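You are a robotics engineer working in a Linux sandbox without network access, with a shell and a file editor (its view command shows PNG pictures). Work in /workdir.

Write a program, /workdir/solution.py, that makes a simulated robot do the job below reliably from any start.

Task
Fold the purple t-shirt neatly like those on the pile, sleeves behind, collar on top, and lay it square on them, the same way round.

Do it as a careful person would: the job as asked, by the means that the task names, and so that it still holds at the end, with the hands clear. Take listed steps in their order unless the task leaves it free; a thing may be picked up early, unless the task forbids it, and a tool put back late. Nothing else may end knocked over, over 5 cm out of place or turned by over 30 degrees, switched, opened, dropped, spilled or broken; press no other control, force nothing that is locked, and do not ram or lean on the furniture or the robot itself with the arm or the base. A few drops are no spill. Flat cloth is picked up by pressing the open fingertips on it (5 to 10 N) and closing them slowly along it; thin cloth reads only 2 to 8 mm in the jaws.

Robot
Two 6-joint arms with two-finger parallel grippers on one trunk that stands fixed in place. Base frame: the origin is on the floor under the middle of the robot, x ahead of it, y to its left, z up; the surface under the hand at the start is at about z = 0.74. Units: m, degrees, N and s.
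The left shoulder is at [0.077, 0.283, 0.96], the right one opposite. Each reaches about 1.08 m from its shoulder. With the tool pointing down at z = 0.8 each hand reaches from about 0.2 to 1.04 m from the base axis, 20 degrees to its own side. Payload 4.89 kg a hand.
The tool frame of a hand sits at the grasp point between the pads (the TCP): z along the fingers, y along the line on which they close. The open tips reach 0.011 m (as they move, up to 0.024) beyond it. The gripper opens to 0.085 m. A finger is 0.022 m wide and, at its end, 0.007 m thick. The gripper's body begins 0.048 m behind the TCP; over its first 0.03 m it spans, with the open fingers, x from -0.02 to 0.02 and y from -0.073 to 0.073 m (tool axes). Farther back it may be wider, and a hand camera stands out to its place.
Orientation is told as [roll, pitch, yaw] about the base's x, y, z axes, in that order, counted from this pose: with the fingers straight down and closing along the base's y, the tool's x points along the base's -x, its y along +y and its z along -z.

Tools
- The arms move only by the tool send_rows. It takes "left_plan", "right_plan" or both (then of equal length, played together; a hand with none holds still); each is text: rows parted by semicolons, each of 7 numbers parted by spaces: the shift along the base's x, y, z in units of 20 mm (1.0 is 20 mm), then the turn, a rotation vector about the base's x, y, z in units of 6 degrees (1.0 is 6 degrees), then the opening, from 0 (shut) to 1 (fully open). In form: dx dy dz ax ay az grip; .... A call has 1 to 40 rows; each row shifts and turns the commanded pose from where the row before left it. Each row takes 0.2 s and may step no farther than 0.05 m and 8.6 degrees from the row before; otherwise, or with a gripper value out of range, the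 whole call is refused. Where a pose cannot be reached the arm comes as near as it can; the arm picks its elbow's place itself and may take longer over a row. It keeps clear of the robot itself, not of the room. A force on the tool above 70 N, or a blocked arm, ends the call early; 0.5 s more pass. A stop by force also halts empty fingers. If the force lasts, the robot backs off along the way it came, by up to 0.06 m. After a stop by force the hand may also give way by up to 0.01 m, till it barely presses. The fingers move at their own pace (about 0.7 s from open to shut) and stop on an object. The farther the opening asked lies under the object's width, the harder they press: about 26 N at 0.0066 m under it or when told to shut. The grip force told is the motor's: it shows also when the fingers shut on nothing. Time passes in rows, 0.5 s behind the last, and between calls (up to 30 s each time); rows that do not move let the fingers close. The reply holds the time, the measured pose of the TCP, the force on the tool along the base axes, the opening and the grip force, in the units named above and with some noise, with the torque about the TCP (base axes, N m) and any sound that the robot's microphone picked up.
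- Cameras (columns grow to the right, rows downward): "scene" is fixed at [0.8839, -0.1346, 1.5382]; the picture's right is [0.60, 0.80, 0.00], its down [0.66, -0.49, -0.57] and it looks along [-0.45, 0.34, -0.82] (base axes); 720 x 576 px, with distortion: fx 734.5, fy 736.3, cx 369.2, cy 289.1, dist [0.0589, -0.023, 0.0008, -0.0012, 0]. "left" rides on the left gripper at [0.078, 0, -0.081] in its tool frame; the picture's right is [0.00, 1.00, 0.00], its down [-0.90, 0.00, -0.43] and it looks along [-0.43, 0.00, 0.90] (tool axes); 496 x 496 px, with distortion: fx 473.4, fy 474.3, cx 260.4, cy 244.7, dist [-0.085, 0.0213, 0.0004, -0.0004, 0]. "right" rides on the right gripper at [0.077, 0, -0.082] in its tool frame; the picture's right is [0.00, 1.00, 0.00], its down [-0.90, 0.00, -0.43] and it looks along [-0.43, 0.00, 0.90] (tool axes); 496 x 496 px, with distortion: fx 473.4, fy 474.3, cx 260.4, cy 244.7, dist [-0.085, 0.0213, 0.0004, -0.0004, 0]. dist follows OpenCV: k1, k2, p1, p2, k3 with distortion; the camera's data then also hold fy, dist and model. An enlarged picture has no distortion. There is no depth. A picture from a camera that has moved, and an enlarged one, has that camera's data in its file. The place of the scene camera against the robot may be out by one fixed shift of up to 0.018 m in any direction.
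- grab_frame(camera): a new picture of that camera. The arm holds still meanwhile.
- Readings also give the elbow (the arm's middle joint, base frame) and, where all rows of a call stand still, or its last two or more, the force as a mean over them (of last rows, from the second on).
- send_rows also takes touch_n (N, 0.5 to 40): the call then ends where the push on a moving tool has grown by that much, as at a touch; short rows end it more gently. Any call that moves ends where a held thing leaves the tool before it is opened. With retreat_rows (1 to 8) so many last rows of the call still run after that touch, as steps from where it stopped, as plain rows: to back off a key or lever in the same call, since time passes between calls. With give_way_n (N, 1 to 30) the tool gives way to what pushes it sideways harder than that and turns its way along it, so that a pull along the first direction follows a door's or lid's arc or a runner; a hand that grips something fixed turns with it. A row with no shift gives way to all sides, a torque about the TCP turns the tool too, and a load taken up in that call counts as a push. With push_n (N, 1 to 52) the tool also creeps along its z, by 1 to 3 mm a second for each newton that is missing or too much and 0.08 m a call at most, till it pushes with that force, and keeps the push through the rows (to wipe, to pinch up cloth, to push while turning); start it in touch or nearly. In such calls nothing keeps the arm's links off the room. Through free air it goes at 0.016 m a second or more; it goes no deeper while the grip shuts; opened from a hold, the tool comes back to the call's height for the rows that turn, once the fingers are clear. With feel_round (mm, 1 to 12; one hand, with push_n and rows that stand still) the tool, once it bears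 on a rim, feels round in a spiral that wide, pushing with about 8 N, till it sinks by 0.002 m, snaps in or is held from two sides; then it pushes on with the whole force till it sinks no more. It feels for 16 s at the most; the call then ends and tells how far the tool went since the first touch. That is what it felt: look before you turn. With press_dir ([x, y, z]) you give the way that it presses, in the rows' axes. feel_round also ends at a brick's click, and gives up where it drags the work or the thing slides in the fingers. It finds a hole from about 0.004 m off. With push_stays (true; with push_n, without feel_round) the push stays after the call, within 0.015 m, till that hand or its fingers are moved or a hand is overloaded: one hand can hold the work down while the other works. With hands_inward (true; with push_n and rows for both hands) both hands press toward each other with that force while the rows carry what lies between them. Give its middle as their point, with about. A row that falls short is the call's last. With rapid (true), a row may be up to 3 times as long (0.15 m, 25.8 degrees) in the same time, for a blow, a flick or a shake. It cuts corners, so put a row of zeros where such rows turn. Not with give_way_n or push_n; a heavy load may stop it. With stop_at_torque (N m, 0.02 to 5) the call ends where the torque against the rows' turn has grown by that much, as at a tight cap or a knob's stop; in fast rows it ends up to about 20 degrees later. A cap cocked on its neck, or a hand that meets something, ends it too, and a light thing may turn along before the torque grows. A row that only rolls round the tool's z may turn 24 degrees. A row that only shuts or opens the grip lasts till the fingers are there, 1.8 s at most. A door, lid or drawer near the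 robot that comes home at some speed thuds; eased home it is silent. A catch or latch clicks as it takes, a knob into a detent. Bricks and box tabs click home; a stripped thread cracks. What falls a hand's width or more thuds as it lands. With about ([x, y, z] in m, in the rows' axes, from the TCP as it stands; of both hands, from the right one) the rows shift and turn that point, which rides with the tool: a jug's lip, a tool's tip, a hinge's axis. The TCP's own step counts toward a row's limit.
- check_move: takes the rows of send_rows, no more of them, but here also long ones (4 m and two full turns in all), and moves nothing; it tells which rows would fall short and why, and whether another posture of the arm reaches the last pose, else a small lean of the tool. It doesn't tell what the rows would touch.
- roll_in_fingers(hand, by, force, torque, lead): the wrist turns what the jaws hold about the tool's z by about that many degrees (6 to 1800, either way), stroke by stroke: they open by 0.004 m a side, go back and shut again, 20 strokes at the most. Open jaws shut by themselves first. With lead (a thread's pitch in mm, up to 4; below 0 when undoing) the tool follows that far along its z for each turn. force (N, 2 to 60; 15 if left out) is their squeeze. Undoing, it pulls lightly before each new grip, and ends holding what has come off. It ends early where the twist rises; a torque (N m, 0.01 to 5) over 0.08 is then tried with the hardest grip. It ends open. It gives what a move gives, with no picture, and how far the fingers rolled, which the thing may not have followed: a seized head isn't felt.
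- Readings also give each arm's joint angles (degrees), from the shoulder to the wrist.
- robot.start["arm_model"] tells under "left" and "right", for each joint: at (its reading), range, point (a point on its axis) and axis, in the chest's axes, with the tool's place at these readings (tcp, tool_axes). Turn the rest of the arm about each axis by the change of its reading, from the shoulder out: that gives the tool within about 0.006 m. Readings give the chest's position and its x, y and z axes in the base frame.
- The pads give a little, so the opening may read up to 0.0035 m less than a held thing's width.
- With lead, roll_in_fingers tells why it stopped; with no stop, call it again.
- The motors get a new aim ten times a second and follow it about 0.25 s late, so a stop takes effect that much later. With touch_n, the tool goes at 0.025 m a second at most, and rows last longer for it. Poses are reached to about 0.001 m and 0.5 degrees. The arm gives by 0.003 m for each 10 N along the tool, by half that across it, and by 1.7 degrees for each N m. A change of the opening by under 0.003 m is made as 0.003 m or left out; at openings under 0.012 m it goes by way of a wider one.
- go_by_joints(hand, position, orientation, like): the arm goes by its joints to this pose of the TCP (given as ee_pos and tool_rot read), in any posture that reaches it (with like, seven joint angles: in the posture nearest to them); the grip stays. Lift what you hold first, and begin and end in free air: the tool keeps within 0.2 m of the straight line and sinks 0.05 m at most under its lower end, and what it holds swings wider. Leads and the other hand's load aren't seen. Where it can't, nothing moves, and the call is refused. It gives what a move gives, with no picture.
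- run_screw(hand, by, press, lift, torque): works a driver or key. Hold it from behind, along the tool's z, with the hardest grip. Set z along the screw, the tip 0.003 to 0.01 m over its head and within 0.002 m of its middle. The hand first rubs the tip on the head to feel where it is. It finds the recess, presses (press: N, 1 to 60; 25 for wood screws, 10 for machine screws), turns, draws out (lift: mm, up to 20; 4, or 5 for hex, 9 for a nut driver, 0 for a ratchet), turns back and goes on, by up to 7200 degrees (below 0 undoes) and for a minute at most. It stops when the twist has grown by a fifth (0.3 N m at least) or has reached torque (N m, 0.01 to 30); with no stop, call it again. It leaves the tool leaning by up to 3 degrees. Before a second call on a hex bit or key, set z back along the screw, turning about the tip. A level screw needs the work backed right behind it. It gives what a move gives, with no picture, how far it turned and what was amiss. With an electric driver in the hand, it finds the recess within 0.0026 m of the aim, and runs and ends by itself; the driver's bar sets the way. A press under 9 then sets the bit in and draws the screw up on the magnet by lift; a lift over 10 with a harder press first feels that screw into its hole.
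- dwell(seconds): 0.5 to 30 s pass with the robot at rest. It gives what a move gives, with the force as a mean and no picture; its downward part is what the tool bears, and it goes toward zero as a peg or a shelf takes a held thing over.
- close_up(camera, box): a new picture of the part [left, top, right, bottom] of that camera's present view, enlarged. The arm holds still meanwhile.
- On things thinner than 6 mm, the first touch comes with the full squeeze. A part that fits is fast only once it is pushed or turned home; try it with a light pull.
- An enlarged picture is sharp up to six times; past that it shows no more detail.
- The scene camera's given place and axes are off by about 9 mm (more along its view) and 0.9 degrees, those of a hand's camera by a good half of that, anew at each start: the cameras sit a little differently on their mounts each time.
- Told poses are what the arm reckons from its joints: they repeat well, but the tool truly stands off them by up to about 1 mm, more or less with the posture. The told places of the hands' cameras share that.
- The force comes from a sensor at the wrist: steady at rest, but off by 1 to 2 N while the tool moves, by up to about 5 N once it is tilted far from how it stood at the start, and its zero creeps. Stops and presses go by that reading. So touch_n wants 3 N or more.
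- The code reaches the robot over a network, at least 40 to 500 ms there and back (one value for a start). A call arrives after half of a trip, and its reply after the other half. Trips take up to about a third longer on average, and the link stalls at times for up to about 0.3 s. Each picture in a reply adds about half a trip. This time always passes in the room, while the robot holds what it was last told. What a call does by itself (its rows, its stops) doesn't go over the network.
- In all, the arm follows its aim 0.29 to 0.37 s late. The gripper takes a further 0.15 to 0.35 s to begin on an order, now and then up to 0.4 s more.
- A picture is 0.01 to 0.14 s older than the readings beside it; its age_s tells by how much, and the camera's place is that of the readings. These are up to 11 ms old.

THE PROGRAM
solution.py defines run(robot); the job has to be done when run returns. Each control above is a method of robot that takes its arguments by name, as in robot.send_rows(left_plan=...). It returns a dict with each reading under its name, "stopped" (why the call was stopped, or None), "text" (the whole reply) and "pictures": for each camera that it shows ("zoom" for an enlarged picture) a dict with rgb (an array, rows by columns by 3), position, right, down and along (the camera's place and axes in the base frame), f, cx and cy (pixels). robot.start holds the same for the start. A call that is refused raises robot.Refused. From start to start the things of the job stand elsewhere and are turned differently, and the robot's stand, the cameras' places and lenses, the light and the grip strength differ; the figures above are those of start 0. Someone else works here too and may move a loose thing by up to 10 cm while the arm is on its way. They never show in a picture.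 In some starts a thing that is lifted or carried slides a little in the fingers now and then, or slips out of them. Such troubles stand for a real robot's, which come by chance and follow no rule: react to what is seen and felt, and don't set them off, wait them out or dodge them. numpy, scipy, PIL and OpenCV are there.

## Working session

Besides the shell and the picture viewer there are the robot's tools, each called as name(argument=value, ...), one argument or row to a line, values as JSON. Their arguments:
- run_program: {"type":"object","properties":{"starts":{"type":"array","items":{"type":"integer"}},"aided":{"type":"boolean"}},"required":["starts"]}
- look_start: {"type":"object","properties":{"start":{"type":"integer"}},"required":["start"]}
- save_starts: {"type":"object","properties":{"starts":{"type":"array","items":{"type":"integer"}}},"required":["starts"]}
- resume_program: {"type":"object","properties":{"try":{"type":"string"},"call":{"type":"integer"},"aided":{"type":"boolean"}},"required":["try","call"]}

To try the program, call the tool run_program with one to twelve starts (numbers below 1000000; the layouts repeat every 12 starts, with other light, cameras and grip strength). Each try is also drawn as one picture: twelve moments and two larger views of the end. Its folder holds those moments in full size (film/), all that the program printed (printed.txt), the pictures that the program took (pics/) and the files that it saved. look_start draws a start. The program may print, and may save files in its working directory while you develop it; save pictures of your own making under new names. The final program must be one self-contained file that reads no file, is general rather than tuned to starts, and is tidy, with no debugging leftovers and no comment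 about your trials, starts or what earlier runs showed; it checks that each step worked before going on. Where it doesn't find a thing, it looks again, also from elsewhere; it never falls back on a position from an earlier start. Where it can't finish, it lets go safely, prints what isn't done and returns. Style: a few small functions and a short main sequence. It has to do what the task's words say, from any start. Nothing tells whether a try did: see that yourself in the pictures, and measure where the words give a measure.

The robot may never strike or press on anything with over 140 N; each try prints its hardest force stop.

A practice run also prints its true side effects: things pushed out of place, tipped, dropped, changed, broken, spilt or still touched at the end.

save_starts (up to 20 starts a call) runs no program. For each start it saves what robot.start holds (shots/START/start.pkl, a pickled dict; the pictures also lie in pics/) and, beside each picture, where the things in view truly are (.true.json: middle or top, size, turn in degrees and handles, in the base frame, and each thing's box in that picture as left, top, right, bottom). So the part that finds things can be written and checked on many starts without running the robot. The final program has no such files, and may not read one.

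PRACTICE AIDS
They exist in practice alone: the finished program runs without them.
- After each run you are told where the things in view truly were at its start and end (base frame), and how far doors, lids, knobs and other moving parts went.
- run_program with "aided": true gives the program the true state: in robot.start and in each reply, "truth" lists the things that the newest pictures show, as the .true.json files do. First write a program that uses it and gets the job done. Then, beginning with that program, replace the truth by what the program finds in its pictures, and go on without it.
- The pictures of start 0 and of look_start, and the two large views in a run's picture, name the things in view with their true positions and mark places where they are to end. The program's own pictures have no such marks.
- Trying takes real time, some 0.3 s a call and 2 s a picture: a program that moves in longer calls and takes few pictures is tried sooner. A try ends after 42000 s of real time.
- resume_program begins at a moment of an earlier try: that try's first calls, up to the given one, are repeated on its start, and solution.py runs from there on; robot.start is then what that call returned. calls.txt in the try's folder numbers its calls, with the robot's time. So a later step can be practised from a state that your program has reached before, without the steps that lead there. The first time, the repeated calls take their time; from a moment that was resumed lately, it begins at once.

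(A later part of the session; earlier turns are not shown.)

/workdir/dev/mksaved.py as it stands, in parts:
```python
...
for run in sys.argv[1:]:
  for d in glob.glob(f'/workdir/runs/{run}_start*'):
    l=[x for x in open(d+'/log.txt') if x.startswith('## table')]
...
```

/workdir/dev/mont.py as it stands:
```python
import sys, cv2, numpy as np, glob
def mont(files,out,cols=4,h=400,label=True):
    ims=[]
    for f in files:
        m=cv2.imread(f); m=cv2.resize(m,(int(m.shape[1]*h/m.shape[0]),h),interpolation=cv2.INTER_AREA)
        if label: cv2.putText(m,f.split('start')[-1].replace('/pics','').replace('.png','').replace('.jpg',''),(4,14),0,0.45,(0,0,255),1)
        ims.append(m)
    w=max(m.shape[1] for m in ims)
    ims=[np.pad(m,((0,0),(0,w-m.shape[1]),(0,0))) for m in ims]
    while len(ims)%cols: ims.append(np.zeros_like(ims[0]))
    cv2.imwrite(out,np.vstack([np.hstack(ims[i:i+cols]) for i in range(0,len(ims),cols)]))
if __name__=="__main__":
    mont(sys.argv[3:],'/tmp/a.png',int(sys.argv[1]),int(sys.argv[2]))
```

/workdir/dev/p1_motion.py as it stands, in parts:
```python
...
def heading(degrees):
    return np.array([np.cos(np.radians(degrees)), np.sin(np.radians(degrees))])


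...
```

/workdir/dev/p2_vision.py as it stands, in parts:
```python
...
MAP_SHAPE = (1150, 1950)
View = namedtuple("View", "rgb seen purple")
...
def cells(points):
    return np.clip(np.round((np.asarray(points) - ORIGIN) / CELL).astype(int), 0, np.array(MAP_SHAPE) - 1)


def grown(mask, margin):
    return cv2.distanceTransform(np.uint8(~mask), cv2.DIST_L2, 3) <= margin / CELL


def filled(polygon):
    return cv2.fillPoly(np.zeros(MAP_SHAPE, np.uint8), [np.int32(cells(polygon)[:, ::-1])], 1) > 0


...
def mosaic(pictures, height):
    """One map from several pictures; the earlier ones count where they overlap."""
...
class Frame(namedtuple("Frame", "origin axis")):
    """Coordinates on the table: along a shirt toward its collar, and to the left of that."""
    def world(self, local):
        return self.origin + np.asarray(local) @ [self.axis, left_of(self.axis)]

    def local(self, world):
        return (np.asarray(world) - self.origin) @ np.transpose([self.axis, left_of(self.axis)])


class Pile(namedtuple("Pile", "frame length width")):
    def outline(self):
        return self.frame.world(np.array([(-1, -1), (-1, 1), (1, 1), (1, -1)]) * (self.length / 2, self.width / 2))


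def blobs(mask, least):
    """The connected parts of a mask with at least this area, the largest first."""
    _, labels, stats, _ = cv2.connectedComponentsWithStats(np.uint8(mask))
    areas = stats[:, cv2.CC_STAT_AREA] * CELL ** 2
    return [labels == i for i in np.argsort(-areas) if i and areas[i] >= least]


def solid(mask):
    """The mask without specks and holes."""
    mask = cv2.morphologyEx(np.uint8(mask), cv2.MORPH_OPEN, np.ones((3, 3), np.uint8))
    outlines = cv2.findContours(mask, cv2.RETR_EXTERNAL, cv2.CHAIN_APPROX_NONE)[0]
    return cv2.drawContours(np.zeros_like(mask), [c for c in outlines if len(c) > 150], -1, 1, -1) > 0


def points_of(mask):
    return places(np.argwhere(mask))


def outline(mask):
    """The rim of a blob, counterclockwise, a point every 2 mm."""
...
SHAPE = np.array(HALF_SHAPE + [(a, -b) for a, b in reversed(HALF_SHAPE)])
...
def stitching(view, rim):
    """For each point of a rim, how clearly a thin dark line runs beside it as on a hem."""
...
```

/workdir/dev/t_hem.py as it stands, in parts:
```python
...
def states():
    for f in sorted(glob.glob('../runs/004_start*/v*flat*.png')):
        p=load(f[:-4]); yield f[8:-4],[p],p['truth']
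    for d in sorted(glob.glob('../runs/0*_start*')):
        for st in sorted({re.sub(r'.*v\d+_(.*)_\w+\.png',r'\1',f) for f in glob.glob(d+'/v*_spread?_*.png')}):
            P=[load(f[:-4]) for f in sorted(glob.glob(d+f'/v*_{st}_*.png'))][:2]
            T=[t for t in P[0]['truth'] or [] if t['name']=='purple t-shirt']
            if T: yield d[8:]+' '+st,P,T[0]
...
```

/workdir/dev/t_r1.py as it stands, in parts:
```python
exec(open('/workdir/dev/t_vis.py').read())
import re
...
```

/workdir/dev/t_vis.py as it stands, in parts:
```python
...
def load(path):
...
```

```bash
cd /workdir; F=""; for s in 182 183 185 186 189 190 191; do d=runs/015_start$s; F="$F $(ls $d/v*_over_left.png $d/v*_over_right.png $d/v*_laid_left.png $d/v*_laid_right.png) $(ls $d/v*_done_right.png | tail -3)"; done; python3 dev/mont.py 7 270 $F; for s in 182 183 185 186 189 190 191; do echo "== $s"; grep -A9 "## stack" runs/015_start$s/log.txt | grep "send" | cut -c1-250 | sed -n '3,4p'; done
```

```text
== 182
[87 send13 t=199.5 real=2081] l: [0.46, 0.179, 0.77] [18, 0, -85] F=[-1.4, -1.2, 5.3] w=0.0087 r: [0.468, 0.026, 0.77] [-18, 0, 95] F=[2.8, -0.6, 8.2] w=0.0061 
[88 send17 t=204.7 real=2242] l: [0.418, -0.143, 1.002] [0, 0, -110] F=[-0.5, -0.6, 0.8] w=0.0081 r: [0.366, -0.291, 1.006] [0, 0, 71] F=[0.3, 1.1, -0.2] w=0.0055 
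== 183
[94 send13 t=208.4 real=2125] l: [0.52, 0.145, 0.772] [16, 0, -82] F=[-0.8, -0.6, 6.3] w=0.0067 r: [0.531, -0.004, 0.77] [-16, 0, 99] F=[-1.6, 1.3, 3.4] w=0.0044 
[95 send16 t=213.3 real=2454] l: [0.496, -0.182, 0.983] [0, 0, -86] F=[0.7, 0.6, -0.5] w=0.0063 r: [0.506, -0.331, 0.995] [0, 0, 94] F=[-0.4, 0.9, 0.8] w=0.0044 
== 185
[89 send13 t=183.6 real=1826] l: [0.452, 0.024, 0.767] [-23, 44, 88] F=[-1.3, 1.4, 2.5] w=0.002 r: [0.473, -0.108, 0.769] [-18, 0, 98] F=[-1.2, 0.2, 4.6] w=0.0075 
[90 send21 t=189.3 real=1976] l: [0.398, -0.494, 1.01] [0, 45, 80] F=[-0.9, 1.6, -0.3] w=0.002 r: [0.372, -0.638, 1.012] [0, 0, 80] F=[0.2, -0.1, 0.2] w=0.0073 
== 186
[89 send13 t=170.8 real=1840] l: [0.472, 0.199, 0.775] [16, 0, -93] F=[-1.7, 0.1, 4.5] w=0.004 r: [0.456, 0.066, 0.77] [-16, 0, 87] F=[0.0, 2.0, 6.2] w=0.0064 
[90 send16 t=175.6 real=1979] l: [0.455, -0.138, 1.0] [0, 0, -103] F=[-0.8, 0.7, 0.7] w=0.004 r: [0.423, -0.268, 1.011] [0, 0, 77] F=[0.3, 0.4, -0.7] w=0.0056 
== 189
[89 send13 t=197.4 real=2039] l: [0.472, 0.24, 0.774] [16, 0, -88] F=[0.7, 0.2, 5.1] w=0.0047 r: [0.469, 0.094, 0.772] [-16, 0, 93] F=[-4.0, 0.8, 5.6] w=0.0076 
[90 send19 t=203.1 real=2236] l: [0.424, -0.194, 0.996] [0, 0, -57] F=[0.9, 0.1, 0.2] w=0.0043 r: [0.506, -0.317, 1.006] [0, 0, 123] F=[0.1, 0.3, -0.2] w=0.0072 
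== 190
[89 send13 t=192.8 real=1877] l: [0.448, 0.122, 0.769] [18, 0, -88] F=[-0.4, -0.8, 4.9] w=0.0083 r: [0.469, -0.021, 0.771] [-18, 0, 92] F=[-1.2, -2.0, 5.7] w=0.0072 
[90 send18 t=198.0 real=2037] l: [0.371, -0.228, 1.025] [0, 0, -87] F=[-0.1, 0.6, -0.3] w=0.004 r: [0.376, -0.372, 1.01] [0, 0, 92] F=[-0.2, 0.2, -0.6] w=0.0067 
== 191
[89 send13 t=182.6 real=1930] l: [0.466, 0.087, 0.772] [19, 0, -87] F=[0.4, 0.0, 8.7] w=0.008 r: [0.467, -0.061, 0.767] [-19, 0, 94] F=[0.1, 0.0, 6.3] w=0.006 
[90 send17 t=187.1 real=2083] l: [0.471, -0.268, 1.006] [0, 1, -80] F=[0.3, 0.1, -0.5] w=0.0068 r: [0.498, -0.418, 1.015] [0, 0, 100] F=[0.5, 0.3, -0.8] w=0.0056 
```

View /tmp/a.png

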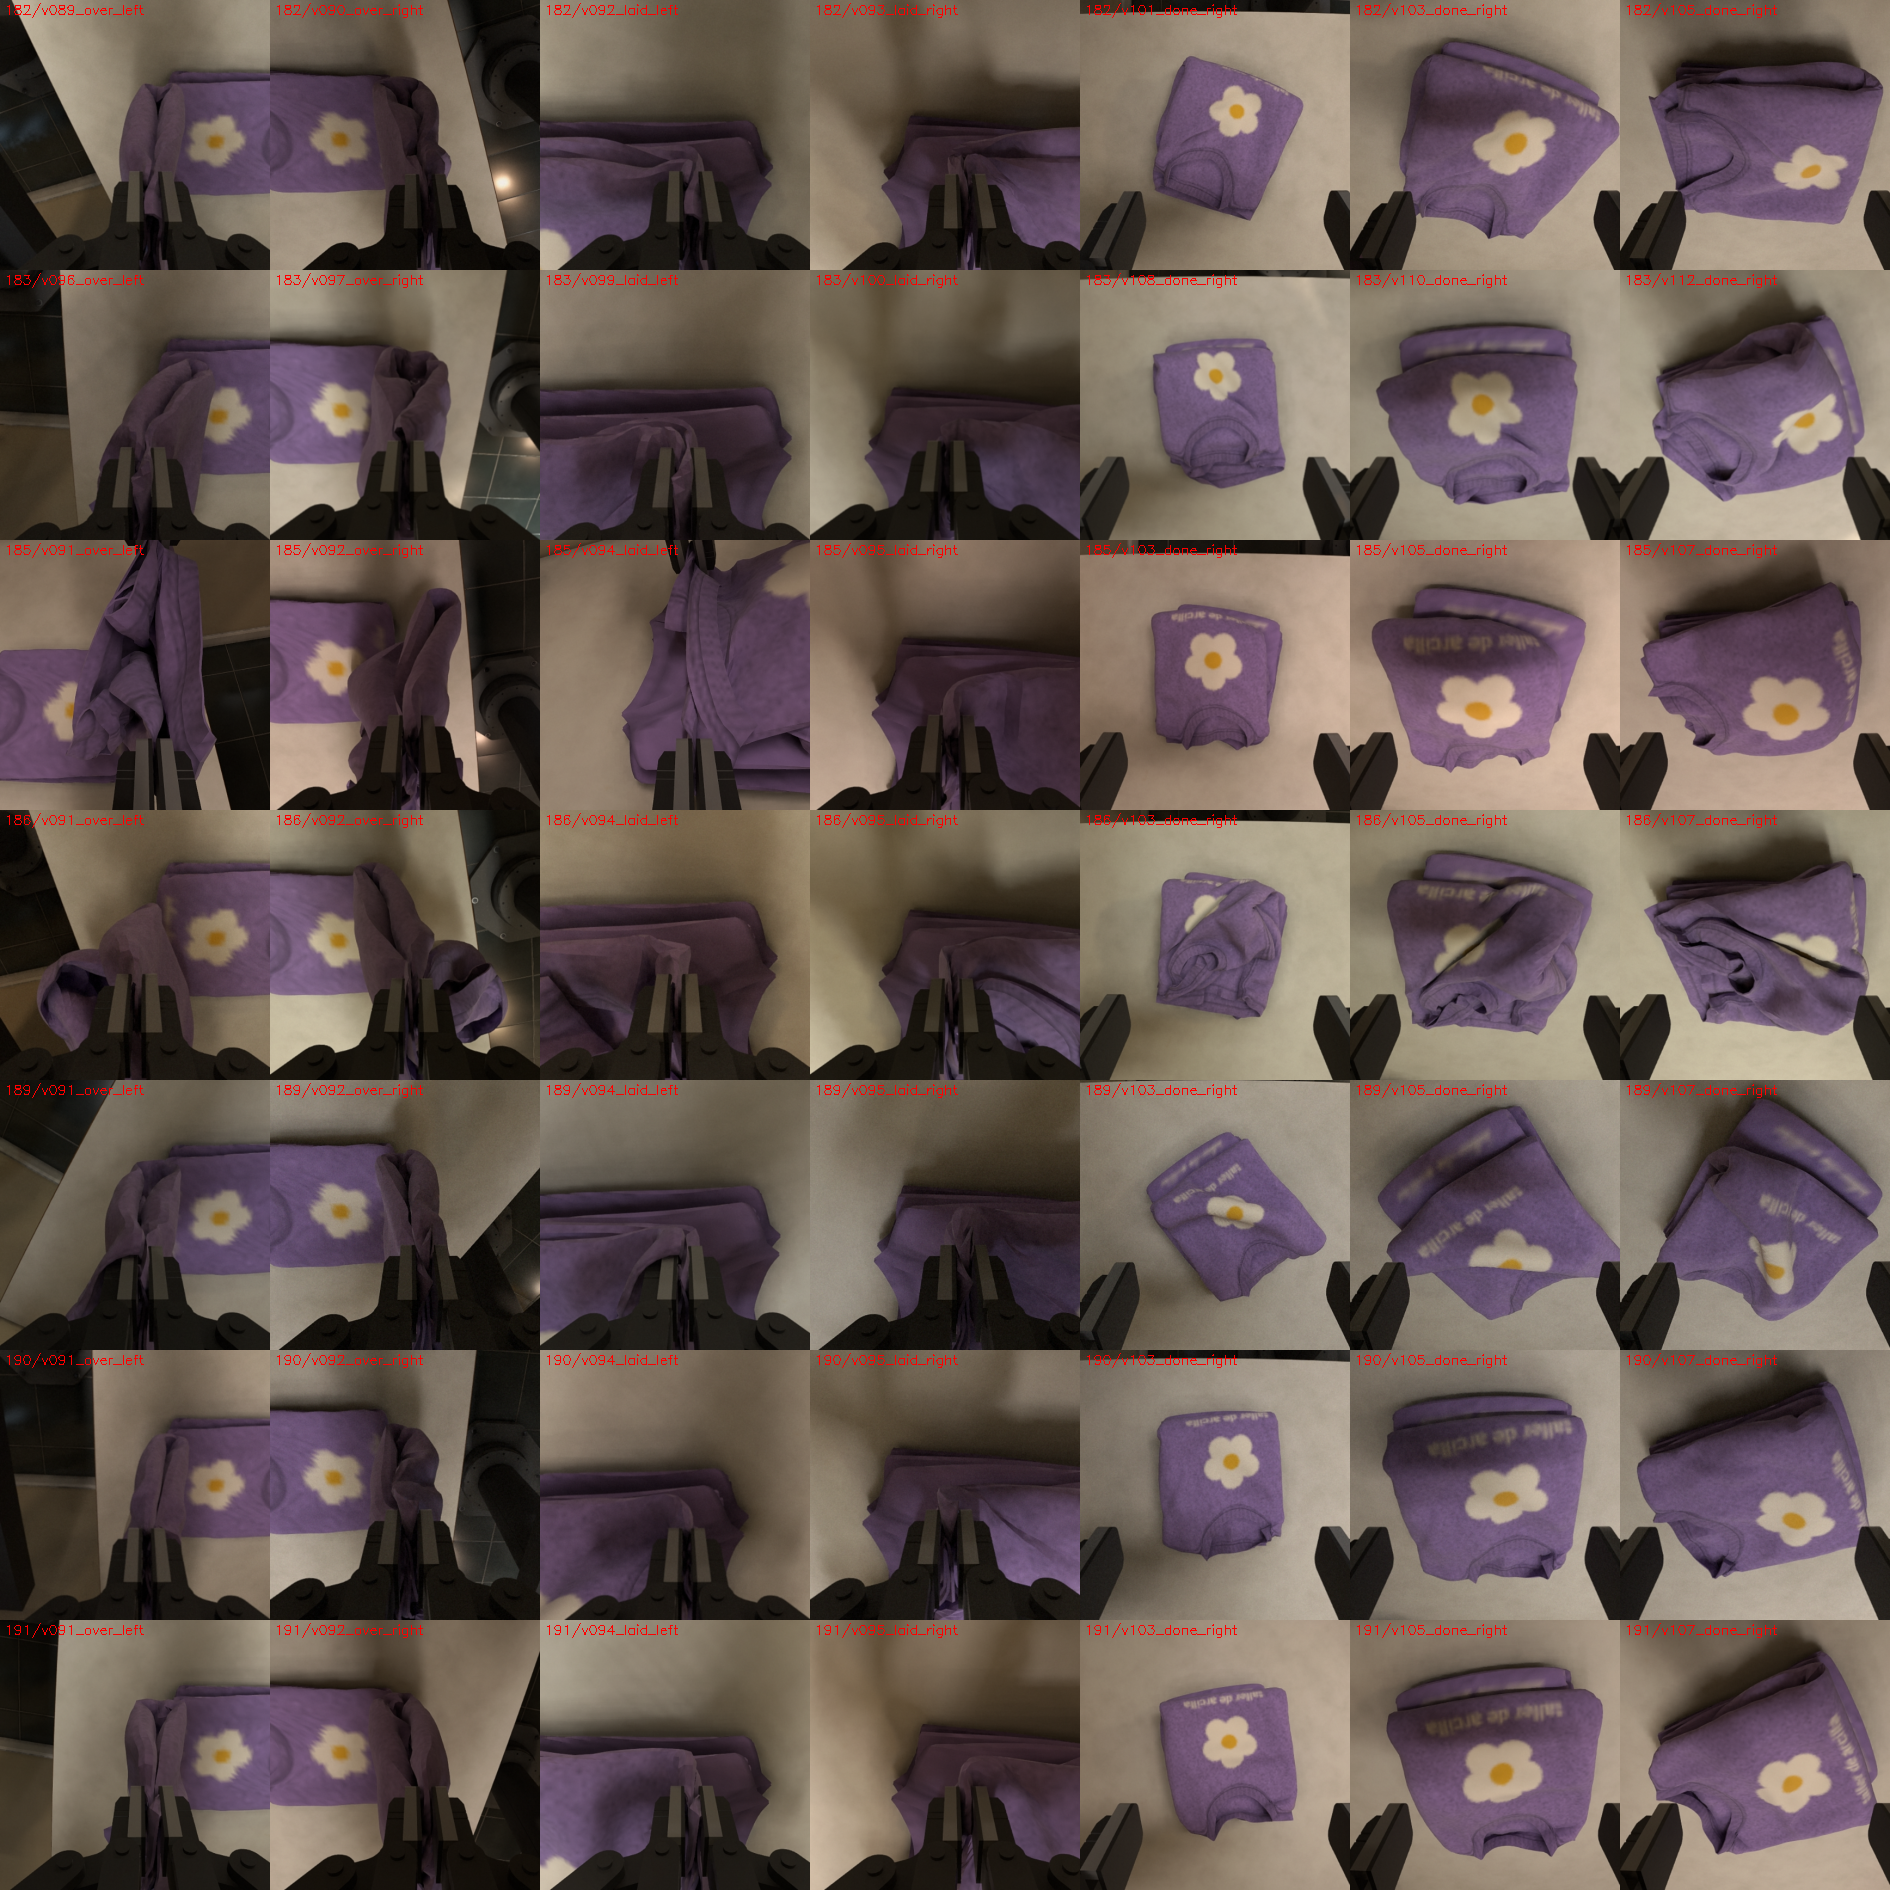

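```bash
cd /workdir; grep -B1 -A3 "## side -1" runs/015_start184/log.txt | cut -c1-300; for s in 182 183 186 189; do grep -A2 "## side -1" runs/015_start$s/log.txt | cut -c1-260 | tail -2; done; cd dev; cat t_vis.py; python3 show.py 015 spread0 all 620 0.72 4
```

```text
[68 v068_side1_left] {'own_corners': [[0.842, 0.233, 0.748], [0.83, 0.097, 0.752], [0.5, 0.089, 0.753], [0.517, 0.345, 0.746]], 'neck': [0.415, 0.113, 0.742], 'lies_open': 0.69}
## side -1 {'left': ([0.021, 0.143]), 'right': ([0.303, 0.225])} {'left': ([0.814, 0.164]), 'right': ([0.531, 0.084])} Frame(origin=([0.835, 0.119]), axis=([-0.999, 0.004]))
[69 send18 t=140.7 real=1289] l: [0.815, 0.261, 0.924] [0, 0, 0] F=[-0.5, 0.0, -0.3] w=0.0376 r: [0.53, 0.329, 0.927] [2, -1, 0] F=[-0.1, -1.0, 0.2] w=0.0376 
[70 send4 t=142.0 real=1291] l: [0.815, 0.261, 0.92] [0, 0, 0] F=[-0.6, -0.3, 0.2] w=0.0376 r: [0.531, 0.334, 0.884] [1, -1, 0] F=[-0.3, -0.5, 0.1] w=0.0376 
## mishap a hand fell short of its goal
[67 send18 t=144.4 real=1381] l: [0.821, 0.284, 0.927] [-8, 0, 0] F=[0.2, -0.6, 0.7] w=0.0383 r: [0.538, 0.346, 0.926] [0, -5, 0] F=[0.8, 0.4, -0.6] w=0.0383 
[68 send4 t=146.9 real=1401] l: [0.82, 0.284, 0.773] [-8, 0, 1] F=[0.4, -0.5, 1.0] w=0.0383 r: [0.536, 0.348, 0.774] [-4, -3, 0] F=[0.6, -0.6, -0.3] w=0.0383 
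[69 send17 t=148.5 real=1299] l: [0.856, 0.258, 0.937] [-8, 0, 3] F=[-0.3, 0.1, -0.2] w=0.0385 r: [0.548, 0.293, 0.932] [-5, -2, 4] F=[-0.1, 0.4, 0.6] w=0.0381 
[70 send4 t=151.1 real=1327] l: [0.863, 0.262, 0.773] [-8, 0, 4] F=[0.1, 0.3, 0.0] w=0.0385 r: [0.552, 0.315, 0.774] [-8, 0, 4] F=[-0.4, 0.5, 1.4] w=0.0381 
[69 send18 t=124.8 real=1255] l: [0.823, 0.292, 0.926] [-8, 0, -1] F=[-0.7, 0.8, 1.0] w=0.038 r: [0.56, 0.356, 0.927] [2, -12, -1] F=[-0.6, 0.2, -0.5] w=0.038 
[70 send4 t=126.6 real=1272] l: [0.823, 0.291, 0.773] [-8, 0, -1] F=[-0.5, 0.4, 0.9] w=0.038 r: [0.561, 0.357, 0.774] [-2, -10, 0] F=[-0.6, 0.7, -0.2] w=0.038 
[69 send19 t=146.1 real=1383] l: [0.808, 0.376, 0.924] [0, 0, 5] F=[0.1, 0.1, 0.2] w=0.0371 r: [0.554, 0.41, 0.926] [3, -30, 3] F=[-4.0, 0.6, 0.0] w=0.0374 
[70 send4 t=147.8 real=1394] l: [0.809, 0.376, 0.771] [0, 0, 5] F=[-0.2, 0.0, 0.5] w=0.0371 r: [0.555, 0.411, 0.773] [0, -28, 5] F=[-3.8, 0.6, 0.1] w=0.0374 
import glob, json, sys, time
exec(open('p1_motion.py').read()+open('p2_vision.py').read())
def load(path):
    d=json.load(open(path+'.json')); d={k:(np.array(v,float) if isinstance(v,list) and k!='truth' else v) for k,v in d.items()}
    d['rgb']=cv2.imread(path+'.png')[:,:,::-1].copy()
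    if 'hand_pose' in d: d['free']=finger_mask(d,d['hand_pose'],d['width']); return corrected(d,d['error'])
    A=axes(d); zt=0.9025*A[2]-0.43*A[1]; yt=A[0]; xt=np.cross(yt,zt)
    tcp=d['position']-0.078*xt+0.081*zt
    class R: start={'left_ee_pos':tcp,'left_tool_rot':Rotation.from_matrix(np.column_stack([-xt,yt,-zt])).as_euler('xyz',degrees=True)}
    d['free']=finger_mask(d,Arms(R).at('left'),0.085)
    return d
def crop(im,mask,size=600):
    c=np.argwhere(mask); c=((c.min(0)+c.max(0))//2)
    im=np.pad(im,((size,size),(size,size),(0,0))); return im[c[0]+size//2:c[0]+size*3//2,c[1]+size//2:c[1]+size*3//2]
def pt(p): return tuple(int(v) for v in cells(p)[::-1])
def sheet(ims,cols,scale,name='/tmp/a.png'):
    ims=[cv2.resize(m,None,fx=scale,fy=scale,interpolation=cv2.INTER_AREA) for m in ims]
    while len(ims)%cols: ims.append(ims[0]*0)
    cv2.imwrite(name,np.vstack([np.hstack(ims[i:i+cols]) for i in range(0,len(ims),cols)])[:,:,::-1])
```

View /tmp/a.png

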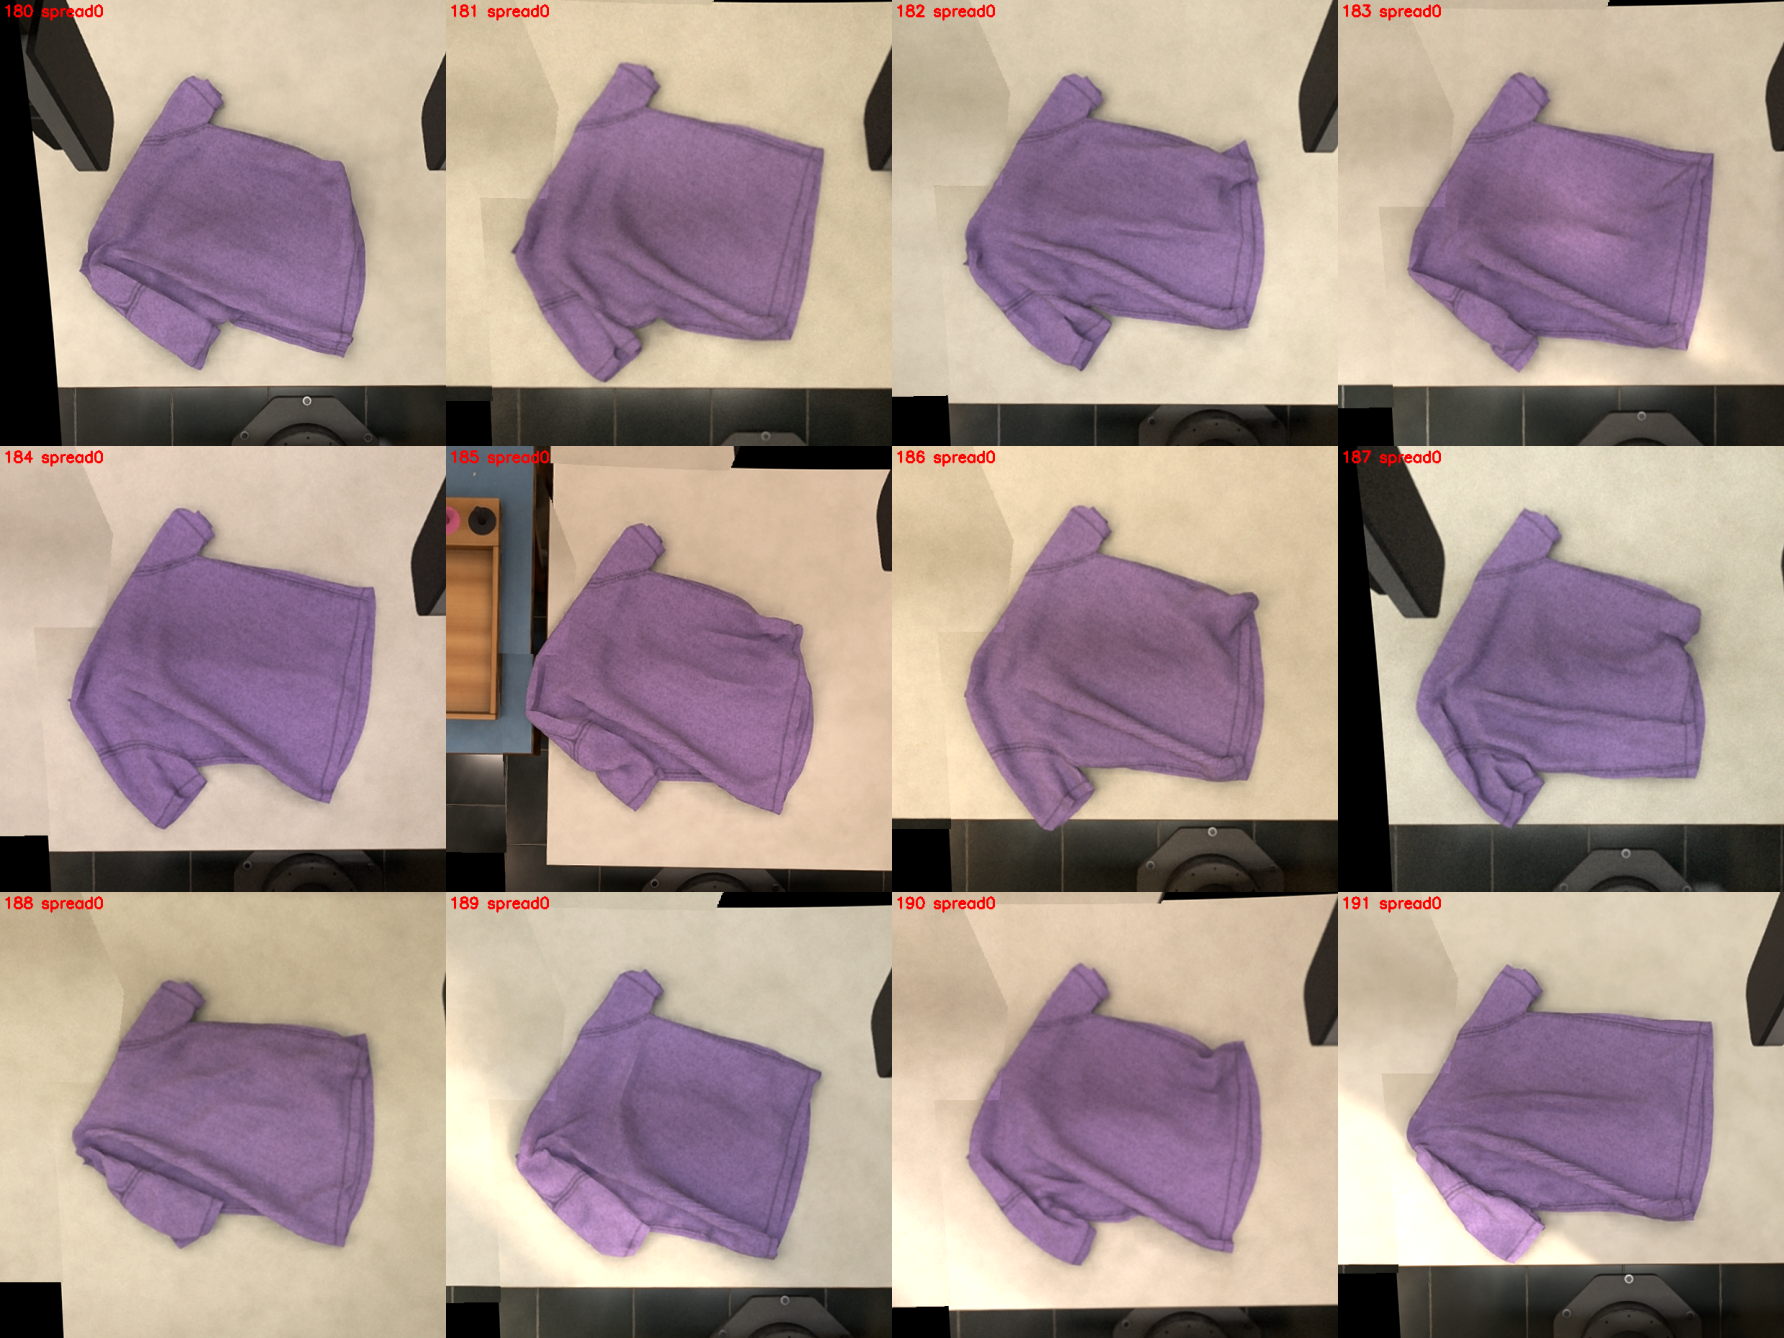

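View /workdir/runs/015_start187/film.png

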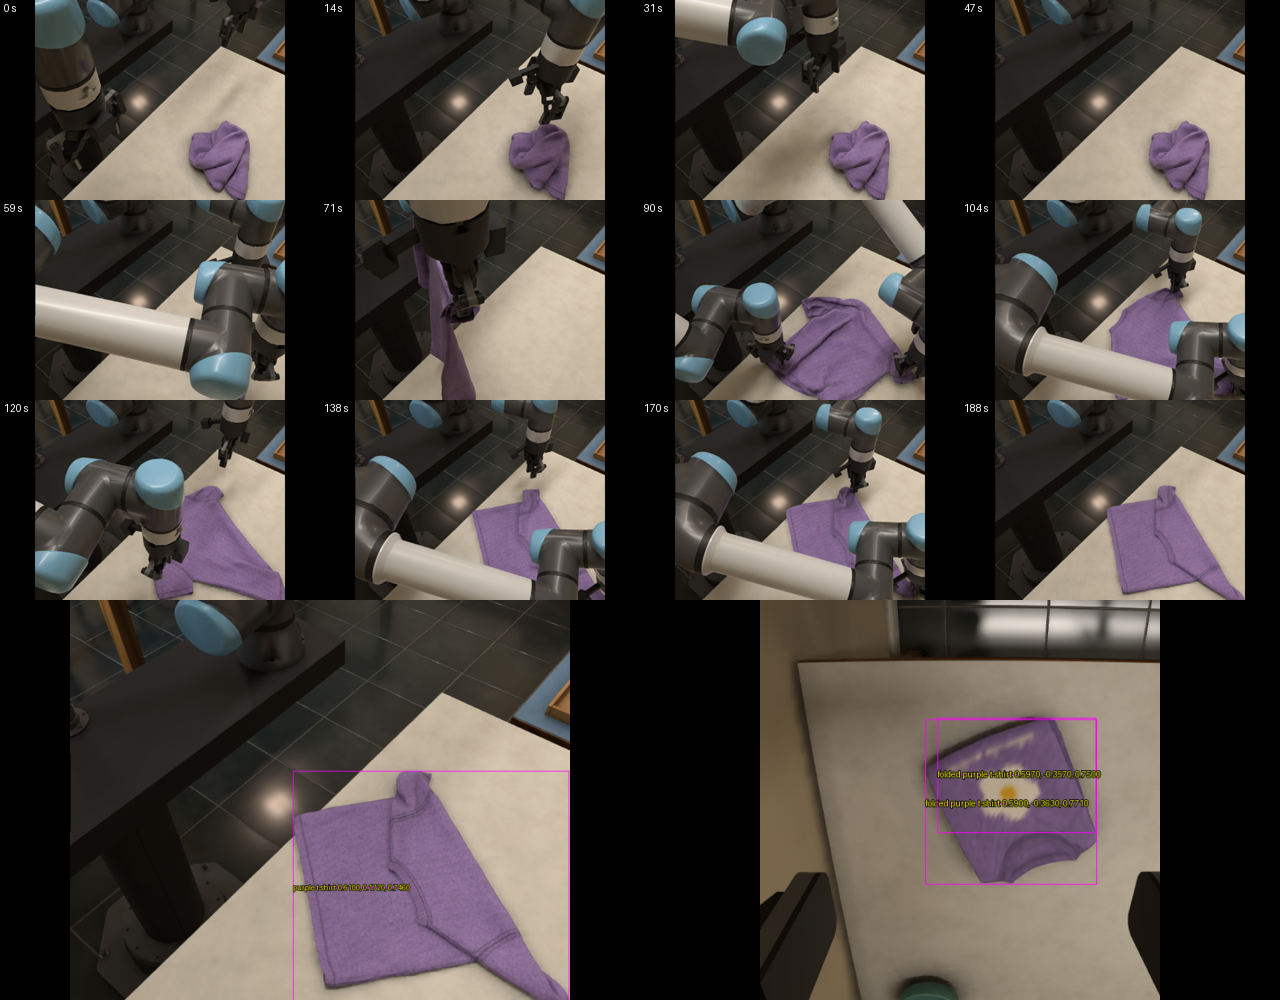

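```bash
cd /workdir/dev
cat t_hem.py; cat > mkset.py <<'E'
exec(open('/workdir/dev/t_vis.py').read())
import pickle,re,os
out=pickle.load(open('/tmp/set.pkl','rb')) if os.path.exists('/tmp/set.pkl') else {}
for run in sys.argv[1:]:
  for d in sorted(glob.glob(f'/workdir/runs/{run}_start*')):
    fs=sorted(glob.glob(d+'/v???_*_left.png')+glob.glob(d+'/v???_*_right.png'))
    groups={}
    for f in fs:
        st=re.sub(r'.*v\d+_(.*)_\w+\.png',r'\1',f)
        if st.startswith('spread') or st in('table','mishap'): groups.setdefault(st,[]).append(f)
    for st,g in groups.items():
        P=[load(f[:-4]) for f in g[:3]]
        T=[t for t in (P[0].get('truth') or []) if t['name']=='purple t-shirt']
        if not T or 'own_corners' not in T[0]: continue
        oc=np.array(T[0]['own_corners']); 
        v=mosaic(P,0.745); B=blobs(solid(v.purple),0.012)
        if not B: continue
        sh=min(B,key=lambda b:np.linalg.norm(points_of(b).mean(0)-oc[:,:2].mean(0)))
        out[(os.path.basename(d),st)]=(cv2.imencode('.png',v.rgb*grown(sh,0.03)[...,None].astype(np.uint8))[1],np.packbits(v.purple),np.packbits(sh),oc,T[0]['neck'],T[0]['lies_open'])
pickle.dump(out,open('/tmp/set.pkl','wb')); print(len(out))
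E
ls ../runs/008_start168 ../runs/007_start156 | grep png | head -60; python3 mkset.py 007 008 015
```

```text
exec(open('t_vis.py').read())
import re,pickle,os
def states():
    for f in sorted(glob.glob('../runs/004_start*/v*flat*.png')):
        p=load(f[:-4]); yield f[8:-4],[p],p['truth']
    for d in sorted(glob.glob('../runs/0*_start*')):
        for st in sorted({re.sub(r'.*v\d+_(.*)_\w+\.png',r'\1',f) for f in glob.glob(d+'/v*_spread?_*.png')}):
            P=[load(f[:-4]) for f in sorted(glob.glob(d+f'/v*_{st}_*.png'))][:2]
            T=[t for t in P[0]['truth'] or [] if t['name']=='purple t-shirt']
            if T: yield d[8:]+' '+st,P,T[0]
ims=[]
for name,P,T in states():
    v=mosaic(P,0.745); c=np.array(T['own_corners'])[:2,:2]
    sh=min(blobs(solid(v.purple),0.015),key=lambda b:np.linalg.norm(points_of(b).mean(0)-T['centre'][:2]))
    H=hems(v,sh); out=[]
    rim=outline(sh)
    for h in H[:4]:
        a,b=h.corners; e=min(np.linalg.norm([a.place,b.place]-cc,axis=1).max() for cc in (c,c[::-1]))
        between=np.arange(a.index,a.index+(b.index-a.index)%len(rim))%len(rim); dev=h.frame.local(rim[between])[:,0]
        out.append('%s fit%.2f sc%.2f sp%.2f in%.0f out%.0f a%d,%d'%('OK ' if e<0.06 else 'bad',h.fit,h.score,h.span,dev.max()*1000,-dev.min()*1000,a.angle,b.angle))
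    print(name,T['lies_open'],*[o[:26] for o in out[:3]],sep=' | ')
    if not out or out[0][:2]!='OK':
        im=v.rgb.copy()
        for k in corners(rim): cv2.circle(im,pt(k.place),6,(255,0,0),2)
        for q in c: cv2.circle(im,pt(q),4,(255,255,0),-1)
        if H: cv2.line(im,pt(H[0].corners[0].place),pt(H[0].corners[1].place),(0,255,0),2)
        im=crop(im,sh)[::-1,::-1].copy(); cv2.putText(im,name,(5,25),0,0.9,(255,0,0),2); ims.append(im)
if ims: sheet(ims[-20:],min(5,len(ims)),0.5)
film.png
v002_init_left.png
v004_init_right.png
v006_init_left.png
v008_init_left.png
v010_init_left.png
v012_init_left.png
v014_init_left.png
v016_init_left.png
v018_init_right.png
v020_init_right.png
v022_init_right.png
v024_init_right.png
v026_init_right.png
v028_init_right.png
v030_init_right.png
v032_init_left.png
v034_init_right.png
v036_table_left.png
v044_spread0_left.png
v052_spread1_left.png
v054_spread1_left.png
film.png
v002_init_left.png
v004_init_right.png
v006_init_left.png
v008_init_left.png
v010_init_left.png
v012_init_left.png
v014_init_left.png
v016_init_left.png
v018_init_right.png
v020_init_right.png
v022_init_right.png
v024_init_right.png
v026_init_right.png
v028_init_right.png
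v030_init_right.png
v032_init_left.png
v034_init_right.png
v036_table_left.png
v044_spread0_left.png
v052_spread1_left.png
v058_side-1_left.png
v064_side1_left.png
v070_hem_left.png
v073_bundlehold_scene.png
v074_bundlehold_right.png
v076_bundlehold_scene.png
v077_bundlehold_right.png
v079_bundlehold_scene.png
v080_bundlehold_right.png
v082_bundlehold_scene.png
v083_bundlehold_right.png
v085_bundlehold_scene.png
v086_bundlehold_right.png
v089_done_right.png
v091_done_right.png
v093_done_right.png
122
```

```bash
cd /workdir/dev; cat > t_fit.py <<'E'
exec(open('/workdir/dev/t_vis.py').read())
import pickle
S=pickle.load(open('/tmp/set.pkl','rb'))
def get(k):
    png,pu,sh,oc,neck,op=S[k]; un=lambda a:np.unpackbits(a)[:MAP_SHAPE[0]*MAP_SHAPE[1]].reshape(MAP_SHAPE)>0
    return View(cv2.imdecode(png,1),None,un(pu)),un(sh),oc,neck,op
MODEL=Frame(np.array([0.5,0]),heading(0)); MP=MODEL.local(points_of(filled(MODEL.world(SHAPE))))[::37]
def fits(shirt):
    area=shirt.sum()/37; c=points_of(shirt).mean(0); out=[]
    for ang in range(0,360,6):
        best=None
        for dx,dy in itertools.product((-0.03,-0.015,0,0.015,0.03),(-0.015,0,0.015)):
            f=Frame(Frame(c,heading(ang)).world((dx,dy)-MP.mean(0)),heading(ang))
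            n=shirt[tuple(cells(f.world(MP)).T)].sum(); iou=n/(area+len(MP)-n)
            if best is None or iou>best[0]: best=iou,f
        out.append(best)
    v=np.array([o[0] for o in out]); return [out[i] for i in range(len(v)) if v[i]>=max(np.roll(v,s)[i] for s in range(-4,5))]
if __name__=='__main__':
  for k in S:
    if k[1]=='table' and not k[0].startswith('015'): continue
    v,sh,oc,neck,op=get(k); rim=outline(sh); st=stitching(v,rim); res=[]
    for iou,f in fits(sh):
        L=f.local(rim); a,b=(np.argmax(np.where(L[:,0]<0.15,L@(-1,s),-9)) for s in (1,-1))
        between=(a+np.arange((b-a)%len(rim)))%len(rim)
        e=min(np.linalg.norm([rim[a],rim[b]]-cc,axis=1).max() for cc in (oc[:2,:2],oc[1::-1,:2]))
        s=st[between].mean() if len(between) else 0
        res.append((iou+0.5*s,'%s %.2f=%.2f+%.2f sp%.2f'%('OK ' if e<0.07 else 'bad',iou+0.5*s,iou,s,np.linalg.norm(rim[a]-rim[b]))))
    res.sort(reverse=True)
    if not(res[0][1][:2]=='OK' and res[0][0]-res[1][0]>0.3): print(k[0][9:],k[1],op,*[r[1] for r in res[:3]],sep=' | ')
E
python3 t_fit.py
```

```text
156 | spread0 | 0.72 | OK  1.17=0.76+0.82 sp0.27 | bad 0.98=0.71+0.54 sp0.21 | bad 0.90=0.71+0.38 sp0.32
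156 | spread1 | 0.89 | OK  1.33=0.93+0.81 sp0.28 | bad 1.04=0.81+0.45 sp0.32 | bad 0.88=0.72+0.31 sp0.38
157 | spread0 | 0.71 | OK  1.16=0.77+0.80 sp0.26 | bad 1.02=0.68+0.69 sp0.31 | bad 0.79=0.74+0.09 sp0.26
158 | spread0 | 0.71 | OK  1.14=0.77+0.75 sp0.25 | bad 0.86=0.68+0.36 sp0.30 | bad 0.85=0.73+0.24 sp0.26
158 | mishap | 0.19 | OK  0.64=0.22+0.85 sp0.13 | bad 0.48=0.21+0.54 sp0.03 | bad 0.44=0.21+0.44 sp0.12
159 | mishap | 0.26 | OK  0.59=0.27+0.63 sp0.16 | bad 0.47=0.28+0.38 sp0.04 | bad 0.44=0.27+0.33 sp0.08
160 | spread0 | 0.74 | OK  1.24=0.80+0.88 sp0.30 | bad 0.96=0.71+0.51 sp0.28 | bad 0.93=0.75+0.36 sp0.34
160 | spread1 | 0.81 | OK  1.27=0.88+0.77 sp0.30 | bad 1.06=0.80+0.51 sp0.21 | bad 1.02=0.70+0.63 sp0.36
160 | mishap | 0.26 | OK  0.53=0.28+0.51 sp0.09 | bad 0.43=0.28+0.30 sp0.05 | bad 0.39=0.28+0.23 sp0.16
161 | spread0 | 0.71 | OK  1.16=0.75+0.81 sp0.24 | bad 0.92=0.71+0.43 sp0.22 | bad 0.88=0.72+0.32 sp0.29
161 | spread1 | 0.81 | OK  1.37=0.88+0.99 sp0.27 | bad 1.11=0.81+0.60 sp0.21 | bad 0.84=0.69+0.31 sp0.38
162 | spread0 | 0.76 | OK  1.19=0.80+0.78 sp0.31 | bad 1.08=0.71+0.74 sp0.30 | bad 0.97=0.78+0.39 sp0.31
162 | mishap | 0.35 | OK  0.73=0.38+0.71 sp0.04 | OK  0.70=0.38+0.65 sp0.06 | OK  0.70=0.38+0.64 sp0.11
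163 | spread0 | 0.72 | OK  1.12=0.77+0.71 sp0.25 | bad 1.08=0.72+0.72 sp0.24 | bad 0.90=0.71+0.37 sp0.30
163 | spread1 | 0.82 | OK  1.26=0.88+0.75 sp0.30 | bad 1.02=0.80+0.43 sp0.33 | bad 0.84=0.73+0.23 sp0.33
164 | spread0 | 0.75 | OK  1.16=0.82+0.70 sp0.25 | bad 0.90=0.69+0.42 sp0.29 | bad 0.87=0.76+0.21 sp0.25
164 | mishap | 0.25 | OK  0.57=0.27+0.58 sp0.14 | OK  0.56=0.27+0.57 sp0.14 | bad 0.52=0.27+0.50 sp0.21
165 | spread0 | 0.72 | OK  1.13=0.77+0.73 sp0.22 | bad 0.84=0.74+0.19 sp0.22 | bad 0.83=0.68+0.29 sp0.26
166 | spread0 | 0.72 | OK  1.16=0.77+0.78 sp0.25 | OK  1.16=0.77+0.78 sp0.25 | bad 0.89=0.69+0.39 sp0.29
166 | spread1 | 0.88 | OK  1.22=0.93+0.58 sp0.31 | bad 1.03=0.81+0.44 sp0.34 | bad 0.90=0.72+0.37 sp0.36
166 | mishap | 0.21 | bad 0.46=0.23+0.47 sp0.08 | bad 0.43=0.23+0.39 sp0.11 | bad 0.38=0.23+0.29 sp0.09
167 | spread0 | 0.75 | OK  1.09=0.79+0.59 sp0.25 | bad 0.84=0.70+0.29 sp0.30 | bad 0.79=0.73+0.12 sp0.30
167 | mishap | 0.26 | OK  0.60=0.28+0.63 sp0.15 | bad 0.47=0.28+0.37 sp0.07 | bad 0.42=0.28+0.27 sp0.22
169 | spread0 | 0.71 | OK  1.15=0.77+0.77 sp0.27 | bad 1.03=0.70+0.66 sp0.29 | bad 0.87=0.74+0.25 sp0.29
170 | spread0 | 0.69 | OK  1.18=0.75+0.86 sp0.27 | bad 0.92=0.68+0.49 sp0.28 | bad 0.83=0.73+0.20 sp0.28
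171 | spread0 | 0.73 | OK  1.20=0.78+0.83 sp0.22 | bad 0.98=0.75+0.45 sp0.25 | bad 0.90=0.72+0.37 sp0.30
172 | spread0 | 0.76 | OK  1.20=0.79+0.82 sp0.25 | OK  1.20=0.79+0.82 sp0.25 | bad 1.12=0.75+0.74 sp0.25
175 | spread0 | 0.78 | OK  1.26=0.82+0.90 sp0.28 | bad 0.98=0.68+0.61 sp0.26 | bad 0.93=0.75+0.35 sp0.25
176 | mishap | 0.25 | bad 0.61=0.35+0.52 sp0.22 | bad 0.60=0.35+0.50 sp0.13 | bad 0.52=0.35+0.34 sp0.12
177 | spread0 | 0.74 | OK  1.17=0.78+0.78 sp0.20 | bad 1.01=0.76+0.51 sp0.25 | bad 0.92=0.73+0.39 sp0.30
179 | spread0 | 0.73 | OK  1.19=0.78+0.83 sp0.30 | bad 0.97=0.71+0.52 sp0.29 | bad 0.86=0.75+0.22 sp0.30
180 | table | 0.24 | bad 0.47=0.26+0.43 sp0.17 | bad 0.47=0.26+0.42 sp0.19 | bad 0.45=0.26+0.39 sp0.05
180 | spread0 | 0.7 | OK  1.02=0.75+0.54 sp0.27 | bad 0.88=0.69+0.38 sp0.25 | bad 0.88=0.71+0.34 sp0.31
180 | spread1 | 0.75 | bad 1.19=0.75+0.88 sp0.07 | bad 1.06=0.71+0.69 sp0.31 | bad 1.00=0.70+0.60 sp0.31
180 | spread2 | 0.85 | OK  1.25=0.87+0.75 sp0.23 | bad 0.97=0.76+0.43 sp0.29 | bad 0.89=0.75+0.29 sp0.23
181 | table | 0.24 | bad 0.52=0.26+0.53 sp0.13 | bad 0.51=0.26+0.51 sp0.07 | bad 0.47=0.26+0.43 sp0.11
181 | spread0 | 0.82 | OK  1.27=0.85+0.86 sp0.27 | bad 1.04=0.72+0.63 sp0.31 | bad 1.02=0.77+0.51 sp0.22
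181 | spread1 | 0.89 | OK  1.27=0.90+0.73 sp0.26 | bad 1.03=0.78+0.50 sp0.31 | bad 1.01=0.78+0.45 sp0.28
181 | mishap | 0.7 | OK  1.16=0.73+0.86 sp0.19 | bad 0.98=0.72+0.51 sp0.31 | bad 0.85=0.62+0.45 sp0.32
182 | table | 0.24 | bad 0.47=0.26+0.44 sp0.05 | bad 0.40=0.26+0.29 sp0.13 | bad 0.38=0.26+0.25 sp0.20
182 | spread0 | 0.75 | OK  1.15=0.79+0.72 sp0.26 | bad 1.02=0.74+0.55 sp0.25 | bad 0.90=0.73+0.34 sp0.30
182 | spread1 | 0.86 | OK  1.31=0.89+0.82 sp0.30 | bad 1.11=0.78+0.65 sp0.30 | bad 1.07=0.77+0.60 sp0.22
183 | table | 0.24 | bad 0.57=0.26+0.62 sp0.09 | bad 0.56=0.26+0.61 sp0.09 | bad 0.54=0.26+0.57 sp0.11
183 | spread0 | 0.77 | OK  1.31=0.82+0.98 sp0.28 | bad 1.05=0.72+0.68 sp0.30 | bad 0.91=0.77+0.28 sp0.32
183 | spread1 | 0.88 | OK  1.33=0.92+0.82 sp0.29 | bad 1.11=0.80+0.62 sp0.36 | bad 1.10=0.70+0.80 sp0.36
184 | table | 0.24 | bad 0.60=0.26+0.69 sp0.09 | bad 0.45=0.26+0.39 sp0.09 | bad 0.45=0.26+0.38 sp0.09
184 | spread0 | 0.81 | OK  1.32=0.85+0.94 sp0.30 | bad 1.13=0.76+0.73 sp0.22 | bad 1.04=0.72+0.64 sp0.30
184 | spread1 | 0.91 | OK  1.42=0.93+0.96 sp0.31 | bad 1.13=0.72+0.81 sp0.34 | bad 1.12=0.80+0.63 sp0.30
185 | table | 0.24 | bad 0.59=0.26+0.65 sp0.09 | bad 0.43=0.26+0.34 sp0.09 | bad 0.42=0.26+0.33 sp0.09
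185 | spread0 | 0.7 | OK  1.07=0.75+0.63 sp0.26 | bad 0.97=0.74+0.46 sp0.31 | bad 0.84=0.69+0.30 sp0.28
185 | spread1 | 0.89 | OK  1.40=0.93+0.93 sp0.30 | bad 1.10=0.80+0.59 sp0.33 | bad 0.89=0.72+0.33 sp0.34
186 | table | 0.24 | bad 0.52=0.26+0.52 sp0.17 | bad 0.44=0.26+0.36 sp0.17 | bad 0.43=0.26+0.35 sp0.12
186 | spread1 | 0.91 | OK  1.37=0.93+0.86 sp0.29 | bad 1.11=0.80+0.61 sp0.33 | bad 1.06=0.80+0.50 sp0.37
187 | table | 0.24 | bad 0.48=0.26+0.44 sp0.16 | bad 0.48=0.26+0.44 sp0.17 | bad 0.44=0.26+0.36 sp0.20
187 | spread0 | 0.74 | OK  1.04=0.79+0.51 sp0.24 | bad 1.00=0.72+0.56 sp0.28 | bad 1.00=0.76+0.47 sp0.22
187 | spread1 | 0.72 | bad 0.94=0.69+0.49 sp0.32 | bad 0.93=0.68+0.50 sp0.35 | bad 0.87=0.71+0.32 sp0.23
187 | spread2 | 0.66 | OK  1.16=0.66+1.00 sp0.31 | bad 0.93=0.67+0.50 sp0.27 | bad 0.82=0.69+0.26 sp0.32
188 | table | 0.24 | bad 0.51=0.26+0.51 sp0.16 | bad 0.41=0.26+0.31 sp0.11 | bad 0.41=0.26+0.30 sp0.13
188 | mishap | 0.52 | OK  1.04=0.55+0.99 sp0.16 | bad 0.96=0.55+0.82 sp0.13 | bad 0.90=0.55+0.70 sp0.15
189 | table | 0.24 | bad 0.49=0.26+0.46 sp0.05 | bad 0.48=0.26+0.44 sp0.16 | bad 0.44=0.26+0.37 sp0.21
190 | table | 0.24 | bad 0.46=0.26+0.40 sp0.16 | bad 0.42=0.25+0.33 sp0.06 | bad 0.38=0.26+0.26 sp0.09
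190 | spread0 | 0.76 | OK  1.19=0.80+0.78 sp0.29 | bad 1.01=0.71+0.60 sp0.26 | bad 0.80=0.74+0.12 sp0.27
191 | table | 0.24 | bad 0.51=0.26+0.49 sp0.14 | bad 0.49=0.26+0.46 sp0.16 | bad 0.48=0.26+0.45 sp0.13
191 | spread0 | 0.78 | OK  1.26=0.84+0.85 sp0.28 | bad 1.04=0.69+0.70 sp0.30 | bad 0.89=0.75+0.28 sp0.30
191 | spread1 | 0.87 | OK  1.32=0.91+0.82 sp0.28 | bad 1.06=0.80+0.52 sp0.32 | bad 1.01=0.70+0.62 sp0.38
```

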